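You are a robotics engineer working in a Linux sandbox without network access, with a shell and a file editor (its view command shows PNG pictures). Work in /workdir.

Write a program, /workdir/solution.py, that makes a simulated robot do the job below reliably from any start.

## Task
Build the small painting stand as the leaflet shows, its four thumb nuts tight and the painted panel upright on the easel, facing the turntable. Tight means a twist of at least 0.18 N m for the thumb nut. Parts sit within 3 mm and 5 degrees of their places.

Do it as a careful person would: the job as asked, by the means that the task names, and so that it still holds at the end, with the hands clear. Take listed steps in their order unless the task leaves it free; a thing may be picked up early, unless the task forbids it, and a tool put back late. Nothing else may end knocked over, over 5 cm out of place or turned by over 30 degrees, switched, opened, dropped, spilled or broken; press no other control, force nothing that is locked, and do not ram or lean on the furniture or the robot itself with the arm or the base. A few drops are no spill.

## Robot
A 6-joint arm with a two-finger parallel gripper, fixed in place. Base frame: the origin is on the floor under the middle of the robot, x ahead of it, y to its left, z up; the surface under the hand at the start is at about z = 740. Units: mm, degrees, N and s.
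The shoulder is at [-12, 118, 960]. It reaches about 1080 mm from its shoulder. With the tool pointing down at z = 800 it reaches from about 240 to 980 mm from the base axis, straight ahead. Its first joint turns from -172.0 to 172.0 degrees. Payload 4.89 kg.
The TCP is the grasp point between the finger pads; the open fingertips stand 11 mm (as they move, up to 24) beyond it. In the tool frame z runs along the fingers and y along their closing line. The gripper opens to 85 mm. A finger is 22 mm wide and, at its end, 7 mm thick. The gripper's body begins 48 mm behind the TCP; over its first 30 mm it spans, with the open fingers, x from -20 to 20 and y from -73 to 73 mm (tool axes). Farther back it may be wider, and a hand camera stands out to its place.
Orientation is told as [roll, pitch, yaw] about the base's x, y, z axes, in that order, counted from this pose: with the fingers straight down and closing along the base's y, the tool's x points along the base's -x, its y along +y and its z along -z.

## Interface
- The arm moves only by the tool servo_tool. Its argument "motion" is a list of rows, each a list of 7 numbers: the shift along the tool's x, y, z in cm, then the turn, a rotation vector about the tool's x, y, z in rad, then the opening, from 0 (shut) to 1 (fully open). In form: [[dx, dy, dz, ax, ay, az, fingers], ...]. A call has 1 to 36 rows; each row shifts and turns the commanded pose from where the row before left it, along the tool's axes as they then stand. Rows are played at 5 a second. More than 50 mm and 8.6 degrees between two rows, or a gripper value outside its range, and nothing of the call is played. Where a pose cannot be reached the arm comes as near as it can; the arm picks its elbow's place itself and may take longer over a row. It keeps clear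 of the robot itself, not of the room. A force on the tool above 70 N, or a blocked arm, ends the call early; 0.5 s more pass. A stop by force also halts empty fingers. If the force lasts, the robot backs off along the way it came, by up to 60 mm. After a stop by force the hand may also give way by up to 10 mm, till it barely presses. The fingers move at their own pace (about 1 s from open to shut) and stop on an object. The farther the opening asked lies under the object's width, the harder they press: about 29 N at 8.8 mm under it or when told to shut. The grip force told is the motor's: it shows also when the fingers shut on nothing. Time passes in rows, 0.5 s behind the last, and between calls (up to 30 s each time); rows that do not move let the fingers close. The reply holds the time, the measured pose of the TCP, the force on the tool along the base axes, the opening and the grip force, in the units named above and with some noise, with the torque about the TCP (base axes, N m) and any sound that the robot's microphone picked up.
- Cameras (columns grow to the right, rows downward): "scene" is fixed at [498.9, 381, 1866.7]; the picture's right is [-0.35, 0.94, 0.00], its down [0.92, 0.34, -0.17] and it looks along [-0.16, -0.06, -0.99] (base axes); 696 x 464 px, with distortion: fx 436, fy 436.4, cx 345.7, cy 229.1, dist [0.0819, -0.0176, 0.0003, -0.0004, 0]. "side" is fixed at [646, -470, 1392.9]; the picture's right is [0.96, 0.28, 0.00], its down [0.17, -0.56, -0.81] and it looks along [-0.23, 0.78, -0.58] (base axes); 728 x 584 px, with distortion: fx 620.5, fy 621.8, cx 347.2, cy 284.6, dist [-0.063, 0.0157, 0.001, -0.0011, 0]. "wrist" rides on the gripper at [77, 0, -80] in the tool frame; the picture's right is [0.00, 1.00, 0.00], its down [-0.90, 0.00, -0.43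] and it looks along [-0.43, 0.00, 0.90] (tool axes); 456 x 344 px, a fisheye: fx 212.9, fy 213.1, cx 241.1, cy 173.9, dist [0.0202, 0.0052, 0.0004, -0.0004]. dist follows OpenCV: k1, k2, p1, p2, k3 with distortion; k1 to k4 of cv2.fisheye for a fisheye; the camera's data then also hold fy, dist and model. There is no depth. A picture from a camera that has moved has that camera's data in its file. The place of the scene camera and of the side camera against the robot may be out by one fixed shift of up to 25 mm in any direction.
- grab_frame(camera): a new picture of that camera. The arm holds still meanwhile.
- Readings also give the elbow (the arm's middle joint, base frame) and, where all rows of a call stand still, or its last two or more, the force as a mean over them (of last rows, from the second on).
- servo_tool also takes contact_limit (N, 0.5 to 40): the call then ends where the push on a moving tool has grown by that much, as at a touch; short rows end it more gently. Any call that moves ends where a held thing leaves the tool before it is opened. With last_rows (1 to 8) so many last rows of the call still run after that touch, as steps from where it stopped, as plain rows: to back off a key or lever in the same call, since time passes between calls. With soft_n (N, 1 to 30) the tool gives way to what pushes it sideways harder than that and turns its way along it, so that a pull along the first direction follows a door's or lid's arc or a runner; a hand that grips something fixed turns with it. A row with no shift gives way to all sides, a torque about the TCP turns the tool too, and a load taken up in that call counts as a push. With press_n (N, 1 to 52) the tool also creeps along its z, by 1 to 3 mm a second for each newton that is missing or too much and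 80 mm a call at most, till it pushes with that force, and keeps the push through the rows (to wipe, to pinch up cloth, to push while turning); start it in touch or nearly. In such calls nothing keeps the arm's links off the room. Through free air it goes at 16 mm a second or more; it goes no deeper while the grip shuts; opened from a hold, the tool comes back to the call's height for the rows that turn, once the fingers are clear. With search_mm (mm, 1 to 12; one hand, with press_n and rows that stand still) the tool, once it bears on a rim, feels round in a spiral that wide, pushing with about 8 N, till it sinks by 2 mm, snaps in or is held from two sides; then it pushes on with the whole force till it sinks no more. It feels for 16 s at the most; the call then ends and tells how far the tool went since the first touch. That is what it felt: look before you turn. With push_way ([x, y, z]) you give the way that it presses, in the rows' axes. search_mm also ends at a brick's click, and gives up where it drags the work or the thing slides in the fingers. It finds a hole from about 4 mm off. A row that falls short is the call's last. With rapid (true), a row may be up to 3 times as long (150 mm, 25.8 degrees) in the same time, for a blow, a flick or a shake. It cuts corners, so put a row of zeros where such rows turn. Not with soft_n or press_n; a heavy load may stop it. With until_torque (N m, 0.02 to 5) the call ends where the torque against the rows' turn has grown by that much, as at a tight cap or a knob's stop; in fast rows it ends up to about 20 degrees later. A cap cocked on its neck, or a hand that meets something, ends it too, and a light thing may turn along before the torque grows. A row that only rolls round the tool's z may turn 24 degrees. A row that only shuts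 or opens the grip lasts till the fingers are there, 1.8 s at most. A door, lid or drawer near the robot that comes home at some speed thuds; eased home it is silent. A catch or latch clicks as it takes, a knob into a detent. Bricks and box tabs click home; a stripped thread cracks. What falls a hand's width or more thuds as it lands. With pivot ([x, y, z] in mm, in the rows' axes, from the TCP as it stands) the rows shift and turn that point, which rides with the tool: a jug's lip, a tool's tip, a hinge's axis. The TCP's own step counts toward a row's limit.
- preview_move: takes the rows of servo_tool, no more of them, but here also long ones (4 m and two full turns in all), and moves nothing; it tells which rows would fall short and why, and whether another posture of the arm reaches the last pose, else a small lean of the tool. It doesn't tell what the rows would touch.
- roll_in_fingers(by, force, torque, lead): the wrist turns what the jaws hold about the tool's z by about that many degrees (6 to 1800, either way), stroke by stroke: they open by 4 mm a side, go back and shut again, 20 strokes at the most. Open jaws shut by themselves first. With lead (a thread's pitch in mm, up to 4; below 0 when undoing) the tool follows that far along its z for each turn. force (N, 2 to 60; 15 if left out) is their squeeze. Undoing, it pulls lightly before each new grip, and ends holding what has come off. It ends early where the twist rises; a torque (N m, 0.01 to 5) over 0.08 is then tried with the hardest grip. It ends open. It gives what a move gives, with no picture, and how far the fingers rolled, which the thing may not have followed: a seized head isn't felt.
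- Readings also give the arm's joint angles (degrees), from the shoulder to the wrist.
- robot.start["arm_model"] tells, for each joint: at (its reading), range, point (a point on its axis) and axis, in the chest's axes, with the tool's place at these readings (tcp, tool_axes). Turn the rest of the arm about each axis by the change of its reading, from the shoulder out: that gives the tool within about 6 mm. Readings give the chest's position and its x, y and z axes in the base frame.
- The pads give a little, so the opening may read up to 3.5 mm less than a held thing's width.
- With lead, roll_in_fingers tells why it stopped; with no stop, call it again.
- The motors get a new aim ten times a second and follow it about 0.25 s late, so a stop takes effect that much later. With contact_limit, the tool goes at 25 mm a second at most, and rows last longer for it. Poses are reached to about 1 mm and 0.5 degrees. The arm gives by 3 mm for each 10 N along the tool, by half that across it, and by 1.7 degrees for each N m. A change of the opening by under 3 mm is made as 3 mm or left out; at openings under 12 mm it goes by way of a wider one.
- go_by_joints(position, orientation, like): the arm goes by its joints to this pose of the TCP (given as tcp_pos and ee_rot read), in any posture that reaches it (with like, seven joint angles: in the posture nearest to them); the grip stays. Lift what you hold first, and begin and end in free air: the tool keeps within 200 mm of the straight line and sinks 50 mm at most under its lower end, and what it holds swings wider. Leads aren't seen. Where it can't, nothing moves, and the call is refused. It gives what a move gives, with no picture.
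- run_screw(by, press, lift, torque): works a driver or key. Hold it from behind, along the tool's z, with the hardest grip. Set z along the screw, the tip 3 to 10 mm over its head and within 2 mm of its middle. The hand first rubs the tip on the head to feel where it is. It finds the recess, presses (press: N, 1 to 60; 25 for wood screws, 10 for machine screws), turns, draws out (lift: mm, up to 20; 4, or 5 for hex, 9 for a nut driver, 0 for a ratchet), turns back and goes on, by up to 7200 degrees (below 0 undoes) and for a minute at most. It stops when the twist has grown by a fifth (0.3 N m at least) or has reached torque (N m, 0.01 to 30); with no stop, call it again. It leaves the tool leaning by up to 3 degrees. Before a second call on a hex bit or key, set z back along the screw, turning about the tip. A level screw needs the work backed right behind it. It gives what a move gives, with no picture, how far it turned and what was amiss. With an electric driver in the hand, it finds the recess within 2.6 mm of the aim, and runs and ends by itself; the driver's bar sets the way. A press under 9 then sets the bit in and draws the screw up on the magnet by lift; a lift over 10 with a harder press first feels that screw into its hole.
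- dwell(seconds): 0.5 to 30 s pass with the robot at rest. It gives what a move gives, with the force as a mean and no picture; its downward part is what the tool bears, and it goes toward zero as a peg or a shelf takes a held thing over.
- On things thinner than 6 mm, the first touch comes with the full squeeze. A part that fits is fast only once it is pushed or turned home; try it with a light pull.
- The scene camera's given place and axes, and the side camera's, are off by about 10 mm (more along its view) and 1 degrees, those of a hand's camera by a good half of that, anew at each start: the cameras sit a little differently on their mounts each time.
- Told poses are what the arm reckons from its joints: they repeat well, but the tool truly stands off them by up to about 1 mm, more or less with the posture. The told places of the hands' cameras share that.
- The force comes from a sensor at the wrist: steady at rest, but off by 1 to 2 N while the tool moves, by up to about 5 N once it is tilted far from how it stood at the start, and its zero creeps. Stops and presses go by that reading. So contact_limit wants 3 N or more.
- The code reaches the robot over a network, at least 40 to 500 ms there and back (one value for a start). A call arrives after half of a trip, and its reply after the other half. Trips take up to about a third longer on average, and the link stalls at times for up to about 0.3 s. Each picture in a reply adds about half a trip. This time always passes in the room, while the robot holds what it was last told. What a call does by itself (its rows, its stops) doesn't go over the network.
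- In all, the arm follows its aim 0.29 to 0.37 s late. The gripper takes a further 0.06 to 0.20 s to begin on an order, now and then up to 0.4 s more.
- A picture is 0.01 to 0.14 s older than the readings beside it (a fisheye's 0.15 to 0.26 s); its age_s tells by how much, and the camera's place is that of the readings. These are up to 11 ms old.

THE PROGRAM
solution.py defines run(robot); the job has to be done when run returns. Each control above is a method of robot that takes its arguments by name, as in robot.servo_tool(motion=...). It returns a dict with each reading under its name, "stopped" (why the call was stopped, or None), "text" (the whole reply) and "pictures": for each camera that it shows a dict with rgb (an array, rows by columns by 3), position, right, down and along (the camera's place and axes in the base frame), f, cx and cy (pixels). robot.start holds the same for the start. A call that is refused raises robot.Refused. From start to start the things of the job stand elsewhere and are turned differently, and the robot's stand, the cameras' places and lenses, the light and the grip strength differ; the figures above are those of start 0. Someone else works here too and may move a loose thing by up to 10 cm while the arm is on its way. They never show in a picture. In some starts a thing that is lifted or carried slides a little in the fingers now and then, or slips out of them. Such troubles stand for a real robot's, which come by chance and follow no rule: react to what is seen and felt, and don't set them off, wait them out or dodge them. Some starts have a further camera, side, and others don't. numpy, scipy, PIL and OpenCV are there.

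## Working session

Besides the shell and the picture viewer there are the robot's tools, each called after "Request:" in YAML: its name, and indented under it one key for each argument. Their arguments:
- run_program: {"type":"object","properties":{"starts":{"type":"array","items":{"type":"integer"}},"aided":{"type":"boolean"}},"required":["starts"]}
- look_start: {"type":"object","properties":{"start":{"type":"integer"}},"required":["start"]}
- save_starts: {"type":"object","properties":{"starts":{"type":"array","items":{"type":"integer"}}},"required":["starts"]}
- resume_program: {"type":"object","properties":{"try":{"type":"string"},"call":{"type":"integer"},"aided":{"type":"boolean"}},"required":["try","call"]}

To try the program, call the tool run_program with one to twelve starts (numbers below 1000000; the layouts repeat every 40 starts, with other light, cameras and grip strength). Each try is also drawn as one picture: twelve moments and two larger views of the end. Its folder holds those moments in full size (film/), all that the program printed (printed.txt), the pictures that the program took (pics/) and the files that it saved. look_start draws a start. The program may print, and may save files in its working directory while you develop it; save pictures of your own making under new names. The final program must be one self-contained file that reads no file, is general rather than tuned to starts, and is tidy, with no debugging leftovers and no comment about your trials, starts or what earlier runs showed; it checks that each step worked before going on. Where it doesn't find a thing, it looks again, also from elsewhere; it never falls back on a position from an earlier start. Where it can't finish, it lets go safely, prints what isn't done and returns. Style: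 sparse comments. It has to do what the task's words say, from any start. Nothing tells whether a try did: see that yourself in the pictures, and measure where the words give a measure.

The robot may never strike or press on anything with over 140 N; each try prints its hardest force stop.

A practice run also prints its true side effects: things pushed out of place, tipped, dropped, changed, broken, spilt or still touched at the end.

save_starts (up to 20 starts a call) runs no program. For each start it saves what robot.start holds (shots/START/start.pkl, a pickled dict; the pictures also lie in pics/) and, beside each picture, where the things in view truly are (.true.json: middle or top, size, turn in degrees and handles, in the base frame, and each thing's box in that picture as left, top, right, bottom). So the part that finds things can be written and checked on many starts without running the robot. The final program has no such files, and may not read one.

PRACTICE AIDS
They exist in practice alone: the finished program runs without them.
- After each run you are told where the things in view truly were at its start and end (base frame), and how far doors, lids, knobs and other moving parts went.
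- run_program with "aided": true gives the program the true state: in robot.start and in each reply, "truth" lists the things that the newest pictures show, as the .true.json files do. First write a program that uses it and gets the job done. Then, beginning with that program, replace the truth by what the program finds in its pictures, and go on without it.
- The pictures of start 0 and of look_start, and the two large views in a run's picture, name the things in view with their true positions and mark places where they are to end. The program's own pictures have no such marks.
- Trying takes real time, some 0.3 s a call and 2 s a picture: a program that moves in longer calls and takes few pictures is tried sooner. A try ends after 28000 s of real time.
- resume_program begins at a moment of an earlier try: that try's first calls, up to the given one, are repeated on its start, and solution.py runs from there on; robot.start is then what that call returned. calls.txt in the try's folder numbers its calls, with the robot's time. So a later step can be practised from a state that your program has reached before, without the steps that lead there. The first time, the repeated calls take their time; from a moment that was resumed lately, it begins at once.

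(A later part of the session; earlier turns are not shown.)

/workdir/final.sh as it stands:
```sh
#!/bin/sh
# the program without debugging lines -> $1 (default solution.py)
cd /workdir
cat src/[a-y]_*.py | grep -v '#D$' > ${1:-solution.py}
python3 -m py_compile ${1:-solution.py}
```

```bash
cd /workdir && cat src/g_arm.py src/f_room.py src/j_steps.py src/a_zdebug.py
```

```text
# ---------------------------------------------------------------- moving

class Slipped(Trouble):
    """The held part left the fingers."""


class Lost(Trouble):
    """A part is nowhere to be seen."""


def reading_pose(reply):
    return pose(reply['tcp_pos'], Rotation.from_euler('xyz', reply['ee_rot'], degrees=True).as_matrix() @ DOWN)


def from_polar(v):
    radius, azimuth, z, lean_x, lean_y, roll = v
    return level(0, 0, z, azimuth) @ pose((radius, 0, 0), turn((lean_x, lean_y, 0), 1) @ turn(Z, roll) @ DOWN)


def apart(A, B):
    d = to_twist(inv(A) @ B)
    return np.linalg.norm(d[:3]), np.linalg.norm(d[3:])


class Arm:
    """Turns poses into rows, and keeps track of the commanded pose (aim) beside the measured one."""

    def __init__(self, robot):
        self.robot, self.linkage = robot, Linkage(robot.start)
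        self.read(robot.start)
        self.aim, self.aim_known, self.opening = self.pose, False, self.width
        self.mount = Mount(robot.start['pictures']['wrist']['rgb'])

    def read(self, reply):
        self.reply, self.pose = reply, reading_pose(reply)
        self.force, self.torque = np.array(reply['wrist_force']), np.array(reply['wrist_torque'])
        self.width, self.squeeze = reply['gripper_width'], reply['finger_force']
        return reply['stopped']

    def row(self, step=np.zeros(6)):
        return [float(v) for v in (*step[:3] / 10, *np.radians(step[3:]), min(1.0, self.opening / FULL_OPEN))]

    def play(self, rows, **options):
        try:
            stopped = self.read(self.robot.servo_tool(motion=rows, **options))
        except self.robot.Refused as refusal:
            raise Trouble(f'a move was refused: {refusal}') from None
        if stopped or 'press_n' in options or 'soft_n' in options:
            self.aim, self.aim_known = self.pose, False
        if stopped and 'left the tool' in stopped:
            raise Slipped('it slipped out of the fingers')
        return stopped

    def move(self, *path, step=40.0, rest=0, **options):
        """Goes through the poses in straight lines; returns why it stopped early, or None."""
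        stops = [self.aim]
        for T in path:
            last = stops[-1]
            shift, swing = apart(last, T)
            count = int(max(shift / step, swing / 8.4)) + 1
            stops += [between(last, T, (k + 1) / count) for k in range(count)]
        stops += stops[-1:] * rest
        for first in range(0, len(stops) - 1, 36):
            part = stops[first:first + 37]
            stopped = self.play([self.row(to_twist(inv(a) @ b)) for a, b in zip(part, part[1:])], **options)
            if stopped:
                return stopped
            self.aim = part[-1]
            shift, swing = apart(self.aim, self.pose)
            if shift > 15 or swing > 8 or 'out of reach' in self.reply['text']:
                self.aim, self.aim_known = self.pose, False
                raise Trouble('the arm fell short of its aim')
        return None

    def rolling(self, degrees, step=23.0):
        count = int(np.ceil(abs(degrees) / step))
        return [self.row(np.r_[0, 0, 0, Z * degrees / count])] * count

    def renew_aim(self):
        """Makes the commanded pose known again, by ordering the arm to where it stands."""
        if not self.aim_known or apart(self.aim, self.pose)[0] > 2:
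            self.aim, reply = self.pose, self.reply
            try:
                self.read(self.robot.go_by_joints(position=reply['tcp_pos'], orientation=reply['ee_rot'],
                                                  like=reply['joint angles']))
            except self.robot.Refused:
                return
            self.aim_known = True

    def set_fingers(self, opening):
        self.opening = float(np.clip(opening, 0, FULL_OPEN))
        self.play([self.row()])

    def feel(self):
        self.read(self.robot.dwell(seconds=0.5))
        return self.force

    def look(self):
        picture = self.robot.grab_frame(camera='wrist')['pictures']['wrist']
        note('pic', self.pose)  #D
        return View(picture, self.pose[:3, 3], self.mount, self.width)

    def viewpoint(self, target, yaw, slant, distance):
        """The tool pose whose camera sees target along yaw, slant degrees off straight down."""
        T = tool_pose((0, 0, 0), yaw, slant - angle(CAMERA[:3, 2], Z))
        return shifted(T, target - apply(T @ CAMERA, (0, 0, distance)))

    def clearance(self, T, points, obstacles, limit=25.0):
        """How far the tool's points and the wrist stay off the obstacles; negative where out of reach."""
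        solution = self.linkage.solve(T)
        if solution is None:
            return -99.0
        return min(obstacles.gap(apply(T, points), limit), obstacles.gap(solution[1], limit + WRIST) - WRIST)

    def polar(self, T):
        """Radius, azimuth, height, lean and roll, the roll counted as the last joint turns."""
        azimuth = heading(T[:3, 3])
        R = turn(Z, -azimuth) @ T[:3, :3]
        lean = aligning(-Z, R[:, 2])
        solution = self.linkage.solve(T, margin=-3)
        near = -12 - solution[0][5] if solution else -12
        roll = near + wrap(heading((lean.T @ R @ DOWN)[:, 0]) - near)
        return np.r_[np.hypot(*T[:2, 3]), azimuth, T[2, 3], to_twist(pose(R=lean))[3:5], roll]

    def within_reach(self, v):
        for shift in (0, 15, 30, 50, 75, 100, 130, 160):
            T = from_polar(v + np.eye(6)[0] * shift * np.sign(650 - v[0]))
            if self.linkage.solve(T):
                break
        return T

    def route(self, start, goal, points, obstacles, berth=0):
        """The lowest clear way from start to goal, round the robot's axis; None if there is none."""
        a, b = self.polar(start), self.polar(goal)
        ends = [(T, self.clearance(T, points, obstacles), apply(T, points)[:, 2].min()) for T in (start, goal)]
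        if ends[1][1] < -1:
            return None

        def clear(T, margin):
            gap, low = 20 + berth, obstacles.table + 62 + berth
            for end, end_gap, end_low in ends:
                away = np.linalg.norm(T[:2, 3] - end[:2, 3]) + apart(T, end)[1]
                gap, low = min(gap, min(end_gap, margin) - 1 + 0.4 * away), min(low, end_low - 2 + 0.6 * away)
            return apply(T, points)[:, 2].min() > low and self.clearance(T, points, obstacles, 25 + berth) > max(gap, -2)

        for margin, rise in itertools.product((8, 1.5), (None, 0, 30, 60, 100, 150, 210, 280)):
            corners = [a, b]
            if rise is not None:
                corners[1:1] = [np.r_[v[:2], max(a[2], b[2]) + rise, v[3:]] for v in (a, b)]
            path = []
            for p, q in zip(corners, corners[1:]):
                d = np.abs(q - p)
                way = np.linalg.norm([d[0], np.radians(d[1]) * max(p[0], q[0]), d[2]])
                swing = np.linalg.norm([d[3], d[4], q[5] + q[1] - p[5] - p[1]])
                count = int(np.ceil(max(way / 44, swing / 8) - 0.01))
                leg = [self.within_reach(p + (q - p) * (k + 1) / count) for k in range(count)]
                path += leg + leg[-1:]
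            if all(clear(T, margin) for T in path):
                return path[:-2] + [goal]
        return None


# ---------------------------------------------------------------- what stands on the table

class Trouble(Exception):
    """A step didn't go as planned."""


class Thing:
    def __init__(self, kind, T):
        self.kind, self.shape, self.pose = kind, SHAPES[kind], T
        self.seat, self.tries, self.failed_grips = None, 0, []

    @property
    def middle(self):
        return apply(self.pose, self.shape.middle)


class Room:
    def __init__(self, table):
        self.table, self.top, self.things, self.spots = table, None, [], np.zeros((0, 3))

    def add(self, kind, T):
        self.things.append(Thing(kind, T))
        return self.things[-1]

    def all(self, *kinds):
        return [thing for thing in self.things if thing.kind in kinds]

    def solids(self, *without):
        things = [thing for thing in self.things if thing not in without]
        return ([(thing.shape, thing.pose) for thing in things]
                + [(SHAPES['stud'], thing.pose @ pose(p)) for thing in things if thing.kind == 'base'
                   for p in NUT_SEATS])

    def sway(self, *without):
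        """Where the panel may have rocked to in its slot of the rack."""
        return [(thing.shape, levelled(thing.pose) @ pose(R=turn(X, lean))) for thing in self.all('panel')
                if thing not in without and not thing.seat and thing.pose[2, 2] > 0.98 for lean in (-5, 5)]

    def over_table(self, P, margin=0):
        axes, low, high = self.top
        return ((P[..., :2] @ axes > low + margin) & (P[..., :2] @ axes < high - margin)).all(-1)

    def floor(self, p, *without):
        """The height of what a small thing at p would stand on."""
        tops = [thing.pose[2, 3] for thing in self.all('base', 'deck', 'rack', 'board') if thing not in without
                and (np.abs(apply(inv(thing.pose), p)[:2]) < thing.shape.high[:2]).all()]
        return max(tops, default=self.table)


class Obstacles:
    def __init__(self, solids, table=-np.inf):
        self.solids, self.table = [(shape, inv(T)) for shape, T in solids], table
        corners = [apply(T, list(itertools.product(*zip(shape.low, shape.high)))) for shape, T in solids]
        self.low = np.array([c.min(0) for c in corners]).reshape(-1, 3)
        self.high = np.array([c.max(0) for c in corners]).reshape(-1, 3)

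    def gap(self, P, limit=25.0):
        """The least distance of the points from any obstacle, up to limit."""
        gap = min(limit, P[:, 2].min() - self.table)
        near = ((self.low < P.max(0) + limit) & (self.high > P.min(0) - limit)).all(1)
        for k in np.flatnonzero(near):
            shape, to_shape = self.solids[k]
            q, pad = apply(to_shape, P), max(gap, 0)
            q = q[((q > shape.low - pad) & (q < shape.high + pad)).all(1)]
            if len(q):
                gap = min(gap, shape.distance(q).min())
        return gap


# ---------------------------------------------------------------- the leaflet's steps

Step = collections.namedtuple('Step', 'kind support seat depth')
STEPS = ([Step('rib', 'base', pose((x, 0, 0)), 5) for x in (70, -70)]
         + [Step('deck', 'base', pose((0, 0, DECK_TOP)), 27), Step('ring', 'base', pose((70, 0, RING_TOP)), 19)]
         + [Step('nut', 'base', pose((x, y, z + THREAD)), STUD - THREAD) for x, y, z in NUT_SEATS]
         + [Step('cheek', 'deck', pose((x, CHEEK_Y, 0)), 12) for x in (48, -48)]
         + [Step('bar', 'deck', pose((0, CHEEK_Y + y, z)), 20) for y, z in ((28.9, 28), (10.5, 100))]
         + [Step('cup', 'ring', pose((46, -40, -26)), 26), Step('dish', 'ring', pose((40, 40, -6)), 6),
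            Step('turntable', 'deck', pose((0, -58, -8)), 8),
            Step('panel', 'deck', pose((0, 35.6, 10.4), turn(X, -EASEL_LEAN)), 18)])
RIBS = STEPS[:2]
BOLTED = 8  # the nuts are tightened after so many steps
import time  #D
np.set_printoptions(suppress=True, precision=1, linewidth=200)  #D
CLOCK = [0.0, 0]  #D
def P6(T): return np.r_[T[:3, 3], Rotation.from_matrix(T[:3, :3]).as_euler('xyz', degrees=True)].round(1)  #D
def show(v):  #D
    if hasattr(v, 'matches'): return f'<{P6(v.pose)} d{v.change.round(1)} e{v.edge:.2f} c{v.colour:.2f} s{v.score:.2f} n{v.count}>'  #D
    if isinstance(v, np.ndarray) and v.shape == (4, 4): return str(P6(v))  #D
    return f'{v:.2f}' if isinstance(v, float) else ' '.join(str(v).split())  #D
def note(*a):  #D
    with open('log.txt', 'a') as f: f.write(f'{CLOCK[1]:3d} {CLOCK[0]:5.0f} ' + ' '.join(' '.join(show(v).split()) for v in a) + '\n')  #D
def said(r): return ' '.join(l for l in r['text'].split('\n') if not l.startswith(('time','tcp_','ee_','wrist_','gripper_','finger_','joint','elbow','chest','mean f')))[:330]  #D
import pickle  #D
CK = [0]  #D
def save(b, what):  #D
    m = b.arm.mount; note('STEP', CK[0], what, 'cpu', time.process_time())  #D
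    pickle.dump(dict(things=[(t.kind, t.pose, [k for k, s in enumerate(STEPS) if s is t.seat]) for t in b.room.things], table=b.room.table, spots=b.room.spots, top=b.room.top, mount=(None, m.fix, m.doubt, m.gain), aim=b.arm.aim, opening=b.arm.opening, call=CLOCK[1]), open(f'ck{CK[0]}.pkl', 'wb')); CK[0] += 1  #D
class Spy:  #D
    def __init__(s, r): s.r = r; s.start = r.start; s.Refused = r.Refused  #D
    def __getattr__(s, n):  #D
        def f(**k):  #D
            o = getattr(s.r, n)(**k); CLOCK[1] += 1; CLOCK[0] = o.get('time', CLOCK[0])  #D
            if 'sound' in o.get('text', '') or 'heard' in o.get('text', ''): note('SOUND', said(o))  #D
            return o  #D
        return f  #D
```

```bash
cd /workdir && cat src/d_vision.py src/b_parts.py
```

```text
# ---------------------------------------------------------------- pictures

WOOD = np.array([215.0, 195.0, 155.0])
COLOURS = {'base': 'steel', 'deck': 'pale', 'ring': 'pale', 'rib': 'metal', 'cheek': 'metal', 'bar': 'blue',
           'panel': 'paint', 'nut': 'dark', 'turntable': 'dark', 'cup': 'red', 'dish': 'yellow', 'rack': 'brown',
           'board': 'brown', 'leaflet': 'pale'}
FAINT = ('cheek', 'panel')  # their colours hardly stand out from what is behind them
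GLOSSY = ('cup', 'dish')  # they mirror the table, which softens their outlines


def ramp(value, low, high):
    return np.clip((value - low) / (high - low), 0, 1)


def tints(rgb):
    """The well-lit pixels, and how their colours depart from the table top's usual one."""
    pixels = rgb[::2, ::2].reshape(-1, 3) + 1.0
    pixels = pixels[(pixels[:, 1] > 90) & (pixels[:, 0] < 254)]
    return pixels, np.diff(np.log(pixels / WOOD), axis=1)


def colour_maps(rgb, gain):
    """How well each pixel fits each of the kit's colours, from 0 to 1."""
    r, g, b = np.moveaxis(cv2.GaussianBlur(rgb.astype(np.float32), (0, 0), 0.6) * gain + 4, -1, 0)
    burnt = ramp(rgb.min(-1).astype(np.float32), 235, 250)
    top, cool = np.maximum(np.maximum(r, g), b), b / r
    grey = ramp(cool, 0.82, 0.96) * ramp(cool, 1.75, 1.5)
    maps = {'blue': ramp(b / np.maximum(r, g), 1.35, 1.8) * ramp(b, 45, 70),
            'red': ramp(r / g, 1.45, 1.9) * ramp(b / g, 0.6, 0.8),
            'yellow': ramp(g / b, 1.45, 1.9) * ramp(g / r, 0.7, 0.8) * ramp(g, 90, 130),
            'dark': ramp(top, 205, 150) * np.maximum(grey, ramp(top, 135, 95) * ramp(cool, 0.7, 0.88) * (cool < 1)),
            'steel': ramp(cool, 0.95, 1.1) * ramp(cool, 1.8, 1.55) * ramp(g, 205, 170) * ramp(g, 45, 65),
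            'pale': np.maximum(grey * ramp(g, 145, 180), burnt),
            'metal': np.maximum(grey * ramp(cool, 1.23, 1.13) * ramp(g, 70, 100), burnt),
            'brown': ramp(g / r, 0.88, 0.84) * ramp(g / r, 0.55, 0.62) * ramp(b / g, 0.95, 0.88)}
    maps['paint'] = np.maximum.reduce([maps['blue'], maps['yellow'], maps['pale']])
    maps['wood'] = ramp(cool, 0.92, 0.84) * ramp(g / r, 0.83, 0.87) * ramp(g / b, 1.6, 1.45) * ramp(g, 80, 110)
    maps['hole'] = ramp(cv2.GaussianBlur(g, (0, 0), 4) / g, 1.02, 1.3)
    return {name: m.astype(np.float32) for name, m in maps.items()}


def sample(image, uv):
    uv = uv.astype(np.float32)
    return cv2.remap(image, uv[..., 0], uv[..., 1], cv2.INTER_LINEAR, borderMode=cv2.BORDER_REPLICATE)


class Mount:
    """The hand camera's errors: its seat on the hand and its colours."""

    def __init__(self, rgb):
        self.fix, self.doubt, self.gain = np.eye(4), 9.0, np.ones(3)
        bins = np.linspace(-0.2, 0.2, 41)
        counts = cv2.GaussianBlur(np.histogram2d(*tints(rgb)[1].T, bins)[0], (0, 0), 2, borderType=cv2.BORDER_CONSTANT)
        self.cast = bins[list(np.unravel_index(counts.argmax(), counts.shape))] + 0.005

    def balance(self, rgb):
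        """Per-channel gain that brings the table top to its usual colour; the last one if little of it shows."""
        pixels, tint = tints(rgb)
        wood = (np.abs(tint - self.cast) < 0.05).all(1)
        if wood.sum() > 600:
            self.gain = WOOD / np.median(pixels[wood], axis=0)
        return self.gain


class View:
    """One picture of the hand's fisheye camera, placed by the arm's reading of the TCP."""

    def __init__(self, picture, tcp, mount, opening):
        self.mount, self.fingers, self.rgb = mount, finger_boxes(opening), picture['rgb']
        u, _, v = np.linalg.svd(np.array([picture[k] for k in ('right', 'down', 'along')], float).T)
        self.tool = pose(tcp, u @ v @ CAMERA[:3, :3].T)
        self.told = self.tool @ CAMERA
        self.focal, self.centre = np.array([picture['f'], picture['fy']]), np.array([picture['cx'], picture['cy']])
        self.bend = np.r_[np.array(picture['dist'], float)[::-1], 1]
        self.maps = colour_maps(self.rgb, mount.balance(self.rgb))
        self.light = cv2.GaussianBlur((self.rgb.astype(np.float32) / 255) ** 2.2, (0, 0), 0.5)

    @property
    def camera(self):
        return self.told @ self.mount.fix

    def project(self, P, camera=None):
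        camera = self.camera if camera is None else camera
        x, y, z = np.tensordot(camera[:3, :3].T, P - camera[:3, 3], (1, -1))
        r = np.sqrt(x * x + y * y) + 1e-9
        t = np.arctan2(r, z)
        scale = t * np.polyval(self.bend, t * t) / r
        return np.stack([x * scale * self.focal[0] + self.centre[0], y * scale * self.focal[1] + self.centre[1]], -1)

    def ray(self, uv):
        m = (uv - self.centre) / self.focal
        r = t = np.linalg.norm(m, axis=-1, keepdims=True) + 1e-9
        for _ in range(6):
            t = r / np.polyval(self.bend, t * t)
        return np.concatenate([m / r * np.sin(t), np.cos(t)], -1) @ self.camera[:3, :3].T

    def shows(self, P, others=()):
        """Which points lie in the picture and aren't behind the fingers or the other (shape, pose) things."""
        uv, eye = self.project(P), self.camera[:3, 3]
        height, width = self.rgb.shape[:2]
        seen = ((uv > 3).all(1) & (uv[:, 0] < width - 4) & (uv[:, 1] < height - 4)
                & (np.linalg.norm(uv - self.centre, axis=1) < 1.08 * self.focal[0]))
        if not seen.any():
            return seen
        local, lens = apply(inv(self.tool), P), apply(inv(self.tool), eye)
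        behind = seen & (local[:, 0] - lens[0] < (20 - lens[0]) / (35 - lens[2]) * (local[:, 2] - lens[2]))
        if behind.any():
            low, high = self.fingers[:, 0] - self.mount.doubt, self.fingers[:, 1] + self.mount.doubt
            start, end = ray_span(local[behind, None], lens - local[behind, None], low, high)
            seen[behind] = ~(end > start).any(1)
        middle = P.mean(0)
        ray, spread = middle - eye, np.linalg.norm(P - middle, axis=1).max()
        for shape, T in others:
            offset = T[:3, :3] @ shape.middle + T[:3, 3] - eye
            offset -= ray * min(1, max(0, offset @ ray / (ray @ ray)))
            if offset @ offset < (spread + shape.radius) ** 2 and seen.any():
                seen[seen] = ~shape.hides(apply(inv(T), P[seen]), apply(inv(T), eye))
        return seen

    def clear(self):
        """Where the picture shows the room and not the hand, at a quarter of its size."""
        height, width = self.rgb.shape[:2]
        uv = np.dstack(np.meshgrid(np.arange(0, width + 3, 4.0), np.arange(0, height + 3, 4.0)))
        P = self.camera[:3, 3] + 400 * self.ray(uv)
        return self.shows(P.reshape(-1, 3)).reshape(uv.shape[:2]).astype(np.float32)

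    def match(self, kind, T, reach, others=()):
        """Looks across each visible edge of the model for the edge in the picture, up to reach pixels away."""
        shape, rough = SHAPES[kind], reach > 3
        P, along, out = shape.edges(apply(inv(T), self.camera[:3, 3]))
        seen = self.shows(apply(T, P), [(shape, T), *others])
        P, along, out = P[seen], along[seen], out[seen]
        if not len(P):
            return Matches(self, P, *np.zeros((2, 0, 2)), *np.zeros((3, 0)))
        uv, ahead, aside, below = self.project(apply(T, [P, P + 0.1 * along, P + 0.1 * out, shape.far_edge(P)]))
        t = unit(ahead - uv)
        n = t[:, ::-1] * (-1, 1)
        n *= np.where(((aside - uv) * n).sum(1) < 0, -1, 1)[:, None]
        s = np.arange(-reach - 3, reach + 3.1, 0.5)
        line = uv[:, None] + s[:, None] * n[:, None]
        own = sample(self.maps[COLOURS[kind]], line)
        s = s[5:-5]
        step = (own[:, :-10] + own[:, 2:-8] + own[:, 3:-7] - own[:, 7:-3] - own[:, 8:-2] - own[:, 10:]) / 3
        if rough:
            strength = contrast = np.maximum(step, 0)
            rank = strength
        else:
            light = sum(sample(self.light, line + k * t[:, None]) for k in (-0.8, 0, 0.8))
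            strength = np.linalg.norm(light[:, 6:-4] - light[:, 4:-6], axis=2)
            contrast = 2.5 * strength / (np.linalg.norm(light[:, 5:-5], axis=2) + 0.15)
            rank = np.sqrt(contrast) * (0.4 + np.clip(step, -0.3, 1))
            side_face = ((below - uv) * n).sum(1, keepdims=True)
            rank[(side_face > 1) & (s > np.maximum(0.55 * side_face, 1))] = 0
        peak = np.zeros_like(rank, bool)
        peak[:, 1:-1] = (strength[:, 1:-1] >= strength[:, 2:]) & (strength[:, 1:-1] > strength[:, :-2])
        k = np.argmax(peak * rank * np.exp(-0.5 * (s / (1.2 * reach)) ** 2), axis=1).clip(1, len(s) - 2)
        i = np.arange(len(k))
        a, b, c = strength[i, k - 1], strength[i, k], strength[i, k + 1]
        off = s[k] + 0.5 * np.clip(0.5 * (a - c) / np.minimum(a - 2 * b + c, -1e-6), -1, 1)
        weight = (peak & (rank > 0))[i, k] * ramp(contrast[i, k], 0.12, 0.5)
        return Matches(self, P, uv + off[:, None] * n, n, weight, off, step[:, len(s) // 2])


class Matches:
    def __init__(self, view, P, uv, normal, weight, off, step):
        self.view, self.P, self.uv, self.normal = view, P, uv, normal
        self.weight, self.off, self.step = weight, off, step

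    def errors(self, T, camera=None):
        return ((self.view.project(apply(T, self.P), camera) - self.uv) * self.normal).sum(-1)


def nudged(x):
    return x + 1e-3 * np.eye(len(x) + 1, len(x), -1)


def descend(errors, weight, x, sigma, scale):
    """A robust Gauss-Newton step from the errors at nudged(x); x is held towards zero with the spread sigma."""
    hold = 1 / np.maximum(np.asarray(sigma, float), 1e-3) ** 2
    J, step = (errors[1:] - errors[0]).T / 1e-3, np.zeros(len(x))
    for _ in range(4):
        w = weight / (1 + ((errors[0] + J @ step) / scale) ** 2) / max(0.6, 1.5 * scale) ** 2
        step = -np.linalg.solve(J.T @ (J * w[:, None]) + np.diag(hold), J.T @ (w * errors[0]) + hold * x)
    return x + step


def agreement(matches):
    """The share of the model's edges that the pictures bear out, by sharp edges and by colour."""
    count = sum(len(m.P) for m in matches)
    if count < 8:
        return 0.0, 0.0
    return (sum((np.sqrt(m.weight) * ramp(np.abs(m.off), 1.3, 0.6)).sum() for m in matches) / count,
            sum(m.step.sum() for m in matches) / count)


class Fit:
    """Moves a model until its edges lie on those in the views; sigma is its freedom in the frame about."""

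    def __init__(self, kind, T, views, sigma, reaches=(3, 2, 1.5), others=(), about=None):
        about = pose(apply(T, SHAPES[kind].middle)) if about is None else about
        rest, x = inv(about) @ T, np.zeros(6)

        def placed(v):
            return about @ from_twist(v) @ rest

        for reach in reaches if views else ():
            matches = [view.match(kind, placed(x), reach, others) for view in views]
            poses = np.array([placed(v) for v in nudged(x)])
            x = descend(np.hstack([m.errors(poses) for m in matches]), np.hstack([m.weight for m in matches]), x,
                        sigma, reach / 4)
        self.kind, self.pose, self.change = kind, placed(x), x
        self.matches = [view.match(kind, self.pose, 1.5, others) for view in views]
        self.count = sum(len(m.P) for m in self.matches)
        self.edge, self.colour = agreement(self.matches)
        self.score = (self.edge + self.colour) / 2


def nearest(views, p, count):
    shown = [view for view in views if view.shows(p + 20 * np.r_[np.eye(3), -np.eye(3)]).any()]
    return sorted(shown, key=lambda view: np.linalg.norm(view.camera[:3, 3] - p))[:count]


def calibrate(mount, bodies, views):
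    """Finds the camera's true place on the hand from level (kind, pose) bodies; returns their poses."""
    free = np.array([30, 30, 30, 0, 0, 10.0])

    def unpack(v):
        return from_twist(v[:6]), [T @ from_twist(v[6 * k + 6:6 * k + 12]) for k, (_, T) in enumerate(bodies)]

    def errors(v):
        fix, poses = unpack(v)
        return np.concatenate([m.errors(poses[k], m.view.told @ fix) for k, m in matches])

    x, sigma = np.zeros(6 + 6 * len(bodies)), np.r_[[8] * 3, [0.8] * 3, np.tile(free, len(bodies))]
    matches = []
    for k, (kind, T) in enumerate(bodies):
        for view in nearest(views, T[:3, 3], 11 if kind == 'base' else 8):
            fit = Fit(kind, T, [view], (15, 15, 15, 1.5, 1.5, 5), (12, 8, 5, 3, 2))
            if fit.edge > 0.6:
                matches.append((k, fit.matches[0]))
    for scale, reach in ((5, 0), (2, 0), (0.7, 0), (0.5, 2.5), (0.4, 1.5)):
        if reach:
            mount.fix, poses = unpack(x)
            mount.doubt = 2.0
            matches = [(k, m.view.match(bodies[k][0], poses[k], reach)) for k, m in matches]
        x = descend(np.array([errors(v) for v in nudged(x)]), np.hstack([m.weight for _, m in matches]), x, sigma,
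                    scale)
    mount.fix, poses = unpack(x)
    return poses, agreement([m for _, m in matches])[0]


# ---------------------------------------------------------------- the kit
# The stand's frame lies on top of the base plate, with its front towards -y.

CORNERS = [(sx * 70, sy * 90) for sx in (1, -1) for sy in (1, -1)]
DECK_TOP, RING_TOP = 34, 40
THREAD, STUD = 6, 13  # how far the thread and the stud stand above a nut's seat
NUT_SEATS = [(x, y, RING_TOP if x > 0 else DECK_TOP) for x, y in CORNERS]
CHEEK_Y, EASEL_LEAN = 62.0, 12.0

RIB_OUTLINE = [(-72, 0), (-60, 0), (-60, -3.5), (-58.5, -5), (-31.5, -5), (-30, -3.5), (-30, 0), (30, 0),
               (30, -3.5), (31.5, -5), (58.5, -5), (60, -3.5), (60, 0), (72, 0), (72, 26), (-72, 26)]
CHEEK_OUTLINE = [(-40, 0), (-17, 0), (-17, -11), (-16, -12), (22, -12), (23, -11), (23, 0), (40, 0), (40, 48),
                 (34, 48), (32.2, 46), (32.2, 38), (25.6, 38), (25.6, 46), (23.8, 48), (21, 48), (21, 120),
                 (15.6, 120), (13.8, 118), (13.8, 110), (7.2, 110), (7.2, 118), (5.4, 120), (0, 120), (-24.2, 10),
                 (-29.5, 10), (-30.7, 24), (-33.9, 27), (-40, 24)]
CHEEK_HOLES = [(1.7, 24), (3.7, 46), (5.7, 68), (7.7, 90), (10.5, 113), (28.9, 41), (-27, 13)]  # with its notches
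BAR_OUTLINE = [(-62, 0), (-53.5, 0), (-51.3, 4), (-51.3, 10), (-44.7, 10), (-44.7, 4), (-42.5, 0), (42.5, 0),
               (44.7, 4), (44.7, 10), (51.3, 10), (51.3, 4), (53.5, 0), (62, 0), (62, 22), (-62, 22)]
RING_OUTLINE = ([(-16, -102), (15, -102), (15, -66), (18, -63), (22, -62)] + arc(46, -40, 32, -132, 132)
                + [(20, -18), (15, -14), (15, 13), (19, 16)] + arc(40, 40, 26, -128, 128)
                + [(19, 63), (15, 67), (15, 102), (-16, 102)])

SHAPES = {
    'base': Plate([rounded(85, 105, 6)] + [rectangle(x, y / 2, 3.3, 15.5) for x, y in CORNERS],
                  -8, 0, face_edges=True),
    'deck': Plate([rounded(85, 105, 6), arc(0, -58, 6.4)] + [arc(x, y, 4.6) for x, y in CORNERS]
                  + [rectangle(s * 26, 2, 14, 18) for s in (1, -1)]
                  + [rectangle(s * 48, 65, 3.3, 20.5) for s in (1, -1)], -8, 0, face_edges=True),
    'ring': Plate([RING_OUTLINE, arc(0, 90, 4.6), arc(0, -90, 4.6), arc(46, -40, 21.5), arc(40, 40, 15.4)],
                  -6, 0, face_edges=True),
    'rib': Plate([RIB_OUTLINE], -3, 3, (Y, Z, X)),
    'cheek': Plate([CHEEK_OUTLINE], -3, 3, (Y, Z, X)),
    'bar': Plate([BAR_OUTLINE], -3, 3, (X, Z, -Y)),
    'panel': Plate([rectangle(0, 89, 63.5, 89)], -2, 2, (X, Z, -Y)),
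    'nut': Turned([(4, 0), (9, 0), (9, 4), (12.9, 4), (12.9, 16), (4, 16)]),
    'cup': Turned([(0, 0), (18, 0), (21, 4), (21, 26), (24.9, 26), (24.9, 52), (0, 52)]),
    'dish': Turned([(0, 0), (13, 0), (15, 2), (15, 6), (25.5, 6), (25.5, 19), (0, 19)]),
    'turntable': Turned([(0, 0), (4.8, 0), (6, 1.2), (6, 8), (27, 8), (27, 20), (0, 20)]),
    'stud': Turned([(0, -DECK_TOP), (4, -DECK_TOP), (4, STUD), (0, STUD)]),
    'rack': Plate([rectangle(0, 0, 78, 152)] + [rectangle(0, y, 62.5, 3.3) for y in (42, 82)], -18, 0,
                  face_edges=True, step=4),
    'board': Plate([rectangle(0, 0, 43, 162)], -12, 0, face_edges=True, step=4),
    'deck rest': Plate([[(-75, -82), (75, -82), (75, -70), (-65, -70), (-65, 68), (75, 68), (75, 82), (-75, 82)]],
                       -22, -9, step=20),
    'ring rest': Plate([[(-36, -82), (48, -82), (48, -64), (-25, -64), (-25, 68), (48, 68), (48, 82), (-36, 82)]],
                       -20, -11, step=20),
    'leaflet': Plate([rectangle(0, 151.5, 220, 151.5)], -1, 1, (X, Z, -Y), step=8),
    'wall': Plate([rectangle(0, 50, 900, 50)], 0, 900, step=200),
}
```

```bash
cd /workdir && ./final.sh tmp/final_try.py && awk 'length > 120 {print FILENAME": "FNR": "length": "$0}' src/[a-y]_*.py | grep -v '#D$'; ls src; head -20 src/a_geom.py; cat tmp/ed.py
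```

```text
src/g_arm.py: 146: 121:             return apply(T, points)[:, 2].min() > low and self.clearance(T, points, obstacles, 25 + berth) > max(gap, -2)
src/k_work.py: 327: 121:             thing.pose = resting(thing.kind, thing.pose[:3, :3], *thing.middle[:2], self.room.floor(thing.middle, thing))
src/m_job.py: 37: 121:             on_it = [(shape, T @ inv(plate.pose) @ U) for shape, U in room.solids(plate, *set(room.things) - set(built))]
src/m_job.py: 276: 124:         return [f'fitting {count} x {kind}' for kind, count in missing.items()] + ['tightening the nuts'] * (not self.tight)
a_geom.py
a_zdebug.py
b_parts.py
base0.py
c_hand.py
cam0.py
d_vision.py
e_scan.py
f_room.py
g_arm.py
h_survey.py
i_grips.py
j_steps.py
k_work.py
m_job.py
"""Builds the small painting stand: finds each part with the hand camera, fits it and checks it."""
import collections
import contextlib
import functools
import itertools

import cv2
import numpy as np
from scipy.spatial.transform import Rotation

cv2.setNumThreads(1)
X, Y, Z = np.eye(3)
SAME = np.eye(4)


# ---------------------------------------------------------------- geometry

def unit(v):
    return v / (np.linalg.norm(v, axis=-1, keepdims=True) + 1e-12)

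def sub(f,a,b):
    f='/workdir/src/'+f+('' if f.endswith('.py') else '.py')
    s=open(f).read(); assert a in s,(f,a[:70]); open(f,'w').write(s.replace(a,b,1))
def swap(f,start,end,new):
    f='/workdir/src/'+f+('' if f.endswith('.py') else '.py'); s=open(f).read(); i=s.index(start); j=s.index(end,i+1) if end else len(s)
    open(f,'w').write(s[:i]+new+s[j:])
```

```bash
cd /workdir && cat src/i_grips.py
```

```text
# ---------------------------------------------------------------- choosing a grip

Grip = collections.namedtuple('Grip', 'pose width cost plays')
Seat = collections.namedtuple('Seat', 'pose depth flat', defaults=[0, None])
Plan = collections.namedtuple('Plan', 'cost grip source pick pick_opening seat place place_opening')

# A point between the pads, the closing line, the width there, how far the fingertips may pass the point
# (None for a plate that lies flat and is taken by its edges) and a cost.
HOLDS = {
    'rib': [((0, y, 16), X, 6, 6, abs(y) / 20) for y in (0, -15, 15, -30, 30, -45, 45, -58, 58)]
    + [((0, y, 13), Z, 26, None, 3) for y in (0, -18, 18, -68, 68)],
    'cheek': [((0, 9, 100), X, 6, 6, 0), ((0, 7, 85), X, 6, 6, 0.2), ((0, 5, 66), X, 6, 6, 1),
              ((0, 4.5, 62), unit(Y - 0.108 * Z), 33, None, 3)]
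    + [((0, y, z), X, 6, 6, 4) for y, z in ((-8, 45), (13, 60), (30, 28), (-28, 8), (3, 4))],
    'bar': [((x, 0, 14), Y, 6, 6, abs(x) / 20) for x in (0, -15, 15, -30, 30, -42, 42, -52, 52)]
    + [((x, 0, 20), Y, 6, 1, 8 + abs(x) / 20) for x in (0, -25, 25, -48, 48)]
    + [((x, 0, 11), Z, 22, None, 3 + abs(x) / 50) for x in (0, -30, 30, -60, 60)],
    'panel': [((x, 0, 160), Y, 4, 10, abs(x) / 20) for x in (0, -25, 25)] + [((0, 0, 170), Y, 4, 6, 3)]
    + [((x, 0, z), Y, 4, 6, 3 + abs(z - 100) / 40) for x in (-55.5, 55.5) for z in (30, 65, 100, 130, 160)],
    'deck': [((0, 2, -4), X, 24, 8, 0)],
    'ring': [((42.7, 3.8, -3), unit(80 * Y - 6 * X), 51, 13, 0), ((46, -40, -3), Y, 64, 2.2, 8),
             ((39, -40, -3), Y, 64, None, 9)]
    + [((-0.5, y, -3), X, 31, 2.2, 6 + abs(y) / 78) for y in (0, -78, 78)],
    'nut': [((0, 0, 10), X, 26, 5.5, 0)],
    'cup': [((0, 0, 40), X, 50, 8, 0)],
    'dish': [((0, 0, 13), X, 51.4, 4, 0)],
    'turntable': [((0, 0, 14), X, 54, 3.5, 0)],
}
BACK_OFF, HOOK_OPENING, STAND_RADIUS = 60, 32, 175
SKEWS = (22, 30, 37, 44)  # between a flat panel and the fingers that pinch its edge


@functools.cache
def grips(kind):
    found, shape = [], SHAPES[kind]
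    for point, closing, width, depth, cost in HOLDS[kind]:
        across, tip = unit(np.cross(closing, Y if abs(closing[0]) > 0.9 else X)), tip_reach(width)
        pad = np.array([(x, width / 2 - 1, tip - z) for x in range(-9, 10, 2) for z in np.arange(0.5, 30)])
        ways = [closing] if shape.round else [closing, -closing]
        square_only = kind in ('deck', 'ring') and width < 60
        shorts = (0,) if depth is None else (0, 2.5, 5) if depth > 2.5 else (0, 1.5)
        for degrees, y, short in itertools.product(range(0, 360, 10), ways, shorts):
            z = turn(closing, degrees) @ across
            T = pose(point + ((depth or 0) - short - tip) * z, np.c_[np.cross(y, z), y, z])
            if depth is None:
                down = shape.axes[2] * np.sign(shape.axes[2] @ z)
                T = shifted(T, down * ((shape.P @ down).max() - 1 - (apply(T, hand_skin(width)) @ down).max()))
            area = 2 * min((shape.distance(apply(T, pad * (1, side, 1))) < 0).sum() for side in (1, -1))
            if abs(z[2]) > 0.999 if square_only else area > 24:
                plays = [play for play, least in ((14, 2), (8, 1))
                         if shape.distance(apply(T, hand_skin(width + play))).min() > least]
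                if 8 in plays:
                    found.append(Grip(T, width, cost + 0.6 * short + 3 * ramp(area, 90, 24), plays))
    return found


def twins(kind, T):
    """The poses that leave the part looking the same."""
    if SHAPES[kind].round:
        if T[2, 2] < 0.999:
            T = T @ pose(R=turn(Z, heading(T[2, :2]) - 90))
        return [T @ pose(R=turn(Z, spin)) for spin in range(0, 360, 15)]
    return [T, T @ HALF_TURN] if kind in ('rib', 'bar') else [T]


def upward(T):
    """The way that a part leaves its place."""
    return T[:3, 2] if T[2, 2] > 0.95 else Z


def backed(T, distance=BACK_OFF):
    return T @ pose((0, 0, -distance))


def sources(thing):
    """Where a part is held once gripped: as it lies, or a flat panel raised by the edge that was pinched."""
    T, seats = thing.pose, [Seat(thing.pose)]
    if thing.kind == 'panel' and abs(T[2, 1]) > 0.9:
        for out, hinge in ((X, -63.5 * X), (-X, 63.5 * X), (Z, 0 * Z), (-Z, 178 * Z)):
            axis, slope = np.cross(out, Y) * np.sign(T[2, 1]), 90 - angle(T[:3, :3] @ out, Z)
            seats += [Seat(T @ pose(hinge, turn(axis, a)) @ pose(-hinge), 0, T) for a in np.array(SKEWS) - slope]
    return seats


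def hooked(T, seat):
    """Where the fingers shut for the grip T; at a flat panel the lower one reaches just under its edge."""
    if seat.flat is None:
        return T
    line = apply(inv(seat.pose) @ T, np.outer(range(24), Z))
    edge = line[np.argmax(SHAPES['panel'].distance(line) < 0)]
    return shifted(T, apply(seat.flat, edge) - apply(seat.pose, edge)
                   + (HOOK_OPENING / 2 - 5) * T[:3, 1] * np.sign(T[2, 1]))


class Access:
    """The ways that the hand can get at a part in any of the given seats."""

    def __init__(self, arm, room, thing, seats, lean_limit=72, lean_cost=0.05):
        self.arm, self.shape, self.grips, self.check = arm, thing.shape, grips(thing.kind), functools.cache(self.check)
        self.obstacles = Obstacles(room.solids(thing), room.table)
        self.options = [(seat, U) for seat in seats for U in twins(thing.kind, seat.pose)]
        tools = np.array([U for _, U in self.options]) @ np.array([grip.pose for grip in self.grips])[:, None]
        lean = np.degrees(np.arccos(np.clip(-tools[..., 2, 2], -1, 1)))
        roll = np.degrees(np.arctan2(tools[..., 1, 0], tools[..., 0, 0])
                          - np.arctan2(tools[..., 1, 3], tools[..., 0, 3]))
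        lowest = np.array([(T[:, 2, :3] @ hand_skin(grip.width + 8)[::3].T).min(1) + T[:, 2, 3]
                           for T, grip in zip(tools, self.grips)])
        self.costs = np.where((lean < lean_limit) & (lowest > room.table + 0.5),
                              lean * lean_cost + np.abs(wrap(roll - 180)) / 400, np.inf)
        for bad in thing.failed_grips:
            alike = np.abs((tools[..., :3, 1:3] * bad[:3, 1:3]).sum(-2)).min(-1) > 0.92
            self.costs += 3 * alike * (np.linalg.norm(tools[..., :3, 3] - bad[:3, 3], axis=-1) < 12)

    def check(self, g, n):
        """The cost of a tight fit and the opening to come in with."""
        grip, (seat, U) = self.grips[g], self.options[n]
        T, found = hooked(U @ grip.pose, seat), (np.inf, None)
        if self.obstacles.gap(apply(T, hand_skin(grip.width + 8)[::23]), 1) < 0.5:
            return found
        hook = seat.flat is not None
        if hook and self.shape.distance(apply(inv(seat.flat) @ T, hand_skin(HOOK_OPENING))).min() < 1.5:
            return found
        others = [backed(T), shifted(U @ grip.pose, 35 * upward(U)), backed(T, 25)]
        if not all(self.arm.clearance(V, np.zeros((1, 3)), self.obstacles, 2) > -9 for V in others[:2] + [T]):
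            return found
        if T[2, 2] > -0.97:
            above = (shifted(V, rise * Z) for V in others[:2] for rise in (45, 100))
            others += filter(self.arm.linkage.solve, above)
        for extra, play in enumerate([HOOK_OPENING - grip.width] if hook else grip.plays):
            opening = min(grip.width + play, FULL_OPEN)
            skin = hand_skin(opening)
            gap = self.arm.clearance(T, skin, self.obstacles, 6)
            if gap > 0.5:
                gap = min(gap, self.obstacles.gap(apply(U @ grip.pose, hand_skin(grip.width)), 6),
                          *(self.arm.clearance(V, skin, self.obstacles, 8) - 1 for V in others))
            if gap > 0.5:
                found = min(found, (extra + 2.5 * ramp(gap, 5, 0.5), opening))
            if gap > 3.5 or gap < -3:
                break
        return found

    def best(self, g):
        """For grip number g: the cost, the opening and the number of the option."""
        found = (np.inf, None, None)
        for n in np.argsort(self.costs[g])[:40]:
            if self.costs[g, n] >= found[0] - 0.3:
                break
            cost, opening = self.check(g, n)
            if cost + self.costs[g, n] < found[0]:
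                found = (cost + self.costs[g, n], opening, n)
        return found

    def rule_out(self, seat):
        self.costs[:, [other is seat for other, _ in self.options]] = np.inf


def plan_transfer(source, target):
    """The cheapest way to take a part from where it lies to one of the target's seats, or None."""
    floor = source.costs.min(1) + target.costs.min(1) + [grip.cost for grip in source.grips]
    plan = None
    for g in np.argsort(floor):
        if floor[g] >= (plan.cost - 0.3 if plan else np.inf):
            break
        pick_cost, pick_opening, m = source.best(g)
        if pick_opening:
            place_cost, place_opening, n = target.best(g)
            cost = source.grips[g].cost + pick_cost + place_cost
            if place_opening and (not plan or cost < plan.cost):
                plan = Plan(cost, source.grips[g], *source.options[m], pick_opening, *target.options[n], place_opening)
    return plan


def stations(room, thing):
    """Places to set a part down for a new grip, as lists of seats, the more upright ones first."""
    kind, shape, obstacles = thing.kind, thing.shape, Obstacles(room.solids(thing))
    rack, stand, spots = room.all('rack')[0].pose, room.all('base')[0].middle, []
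    for x, y, space in sorted(room.spots, key=lambda s: abs(np.hypot(*s[:2]) - 600) / 4 - min(s[2], 110)):
        if len(spots) < 4 and all(np.hypot(x - a, y - b) > 90 for a, b in spots):
            gap = obstacles.gap(np.array([(x, y, room.table + 8)]), 200)
            if min(space, gap - 10, np.hypot(x - stand[0], y - stand[1]) - STAND_RADIUS) > min(shape.radius, 78):
                spots.append((x, y))

    def bare(T):
        P = apply(T, shape.P[::7])
        inside = np.linalg.norm(P[:, None, :2] - room.spots[:, :2], axis=-1) < room.spots[:, 2] + 1
        return inside.any(1).all() and obstacles.gap(P) > 8

    def on_table(R, yaws):
        places = [resting(kind, turn(Z, yaw) @ R, x, y, room.table) for x, y in spots for yaw in yaws]
        return [Seat(T) for T in places if bare(T)]

    def in_rack(places, depth):
        parts = Obstacles(room.solids(thing, *room.all('rack')))
        return [Seat(rack @ T, depth) for T in places if parts.gap(apply(rack @ T, shape.P)) > 5]

    if shape.round:
        side = turn(X, 70) if kind == 'turntable' else ON_SIDE  # left on its rim, the turntable falls on its face
        return [on_table(UPRIGHT, [0]), on_table(side, range(0, 360, 30)), on_table(INVERTED, [0])]
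    own_places = [T for other, T in RACK_PLACES if other == kind]
    as_it_lies = on_table(thing.pose[:3, :3], range(0, 360, 30))
    if kind in ('cheek', 'panel'):
        return [in_rack(own_places, 13), as_it_lies]
    if kind in ('bar', 'rib'):
        lying = UPRIGHT if kind == 'bar' else turn(Z, 90)
        on_end = [resting(kind, turn(Y, a) @ lying, x, *BAR_SLOTS[0][1:3, 3]) for x in (0, -30, 30) for a in (90, -90)]
        return [in_rack(own_places or BAR_SLOTS[:1], 7), on_table(UPRIGHT, range(0, 180, 30)), in_rack(on_end, 7),
                as_it_lies]
    if kind == 'ring':  # left on its straight edge, it falls the right way up
        return [on_table(R, range(0, 360, 30)) for R in (UPRIGHT, turn(Y, -70), INVERTED)]
    return [[Seat(rest.pose) for rest in room.all('deck rest')], as_it_lies]


def plan_move(arm, room, thing, seat):
    """The first move of a chain that ends in the seat; on the way the part may be set down for a new grip."""
    ladder = [[seat]] + [seats for seats in stations(room, thing) if seats]

    @functools.cache
    def target(rung):
        if rung:
            return Access(arm, room, thing, ladder[rung])
        return Access(arm, room, thing, ladder[0], {'nut': 3, 'panel': 95}.get(thing.kind, 24), 0.15)

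    def once_let_go(station):
        T = station.pose
        if 0.3 < T[2, 2] < 0.4:
            return Seat(resting(thing.kind, levelled(T)[:3, :3], *T[:2, 3], room.table))
        return station

    def first_move(starts, rungs):
        source = Access(arm, room, thing, starts)
        for rung, _ in itertools.product(range(rungs), range(12)):
            plan = plan_transfer(source, target(rung))
            if plan and (rung == 0 or first_move([once_let_go(plan.seat)], rung)):
                return plan
            if plan:
                target(rung).rule_out(plan.seat)
        return None

    return first_move(sources(thing), len(ladder))


def plan_aside(arm, room, thing):
    source = Access(arm, room, thing, sources(thing))
    plans = (plan_transfer(source, Access(arm, room, thing, seats)) for seats in stations(room, thing) if seats)
    return next(filter(None, plans), None)


def pressing(thing, along):
    """Poses of the shut fingers on top of a part, the more upright and central ones first."""
    tip = hand_skin(0)[hand_skin(0)[:, 2] > tip_reach(0) - 0.5]
    for lean, offset, yaw in itertools.product((0, 15, 30), (0, 0.3, -0.3, 0.6, -0.6, 0.85, -0.85), range(0, 360, 90)):
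        for axis in range(0, 360 if lean else 1, 90):
            T = pose(R=turn(turn(Z, axis) @ along, lean) @ tool_pose(0, heading(along) + yaw)[:3, :3])
            T = shifted(T, thing.middle + offset * thing.shape.radius * along - tip_reach(0) * T[:3, 2])
            heights = np.arange(30, -10, -0.5)
            P = apply(inv(thing.pose), apply(T, tip) + heights[:, None, None] * Z)
            touching = thing.shape.distance(P).min(1) < 0
            if touching.any():
                yield shifted(T, heights[touching.argmax()] * Z)


def plan_drag(arm, room, thing, planner):
    """A slide under the fingertips after which the planner finds a grip, or else one into the open."""
    start, middle, shape = thing.pose, thing.middle, thing.shape
    obstacles, floor = Obstacles(room.solids(thing) + room.sway(thing), room.table), room.floor(middle, thing)
    around = Obstacles(room.solids(thing, *room.all('rack', 'board')))
    P = apply(start, shape.P)
    raised, skin = P + 2.5 * Z, hand_skin(0)
    along = unit(max(start[:3, :3].T * (shape.high - shape.low)[:, None] * (1, 1, 0), key=np.linalg.norm))
    tools, slides = list(pressing(thing, along)), []
    for yaw, length in itertools.product(range(0, 360, 45), (30, 45, 70, 100, 140, 190)):
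        way = turn(Z, yaw) @ along
        shifts, beyond = np.linspace(0, length, length // 10 + 2)[:, None] * way, middle + (length + 12) * way
        if (room.over_table(beyond, 15) and (room.floor(beyond, thing) == floor or thing.kind != 'panel')
                and min(obstacles.gap(raised + d, 2) for d in shifts) >= min(0, obstacles.gap(raised) - 1.5)):
            space = around.gap(P + shifts[-1] + 10 * Z, 60) - around.gap(P + 10 * Z, 60)
            topples = not shape.round and abs(start[2, :3] @ shape.axes[2]) < 0.5 and yaw % 180 > 0
            slides.append((length / 4 + 8 * (yaw % 90 > 0) + 80 * topples - space * (thing.kind != 'panel'), shifts))
    found = []
    for cost, shifts in sorted(slides, key=lambda slide: slide[0]):
        free = (T for T in tools if all(arm.clearance(shifted(T, d), skin, obstacles, 3) > 2
                                        for d in (*shifts, 40 * Z, shifts[-1] + 40 * Z)))
        T = next((T for T in free if arm.route(arm.aim, shifted(T, 40 * Z), skin, obstacles)), None)
        if T is not None:
            thing.pose = shifted(start, shifts[-1])
            possible = planner()
            thing.pose = start
            if possible:
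                return T, shifts[-1]
            found.append((T, shifts[-1]) if cost < 5 else None)
            if len(found) > 14:
                break
    return found[0] if found else None
```

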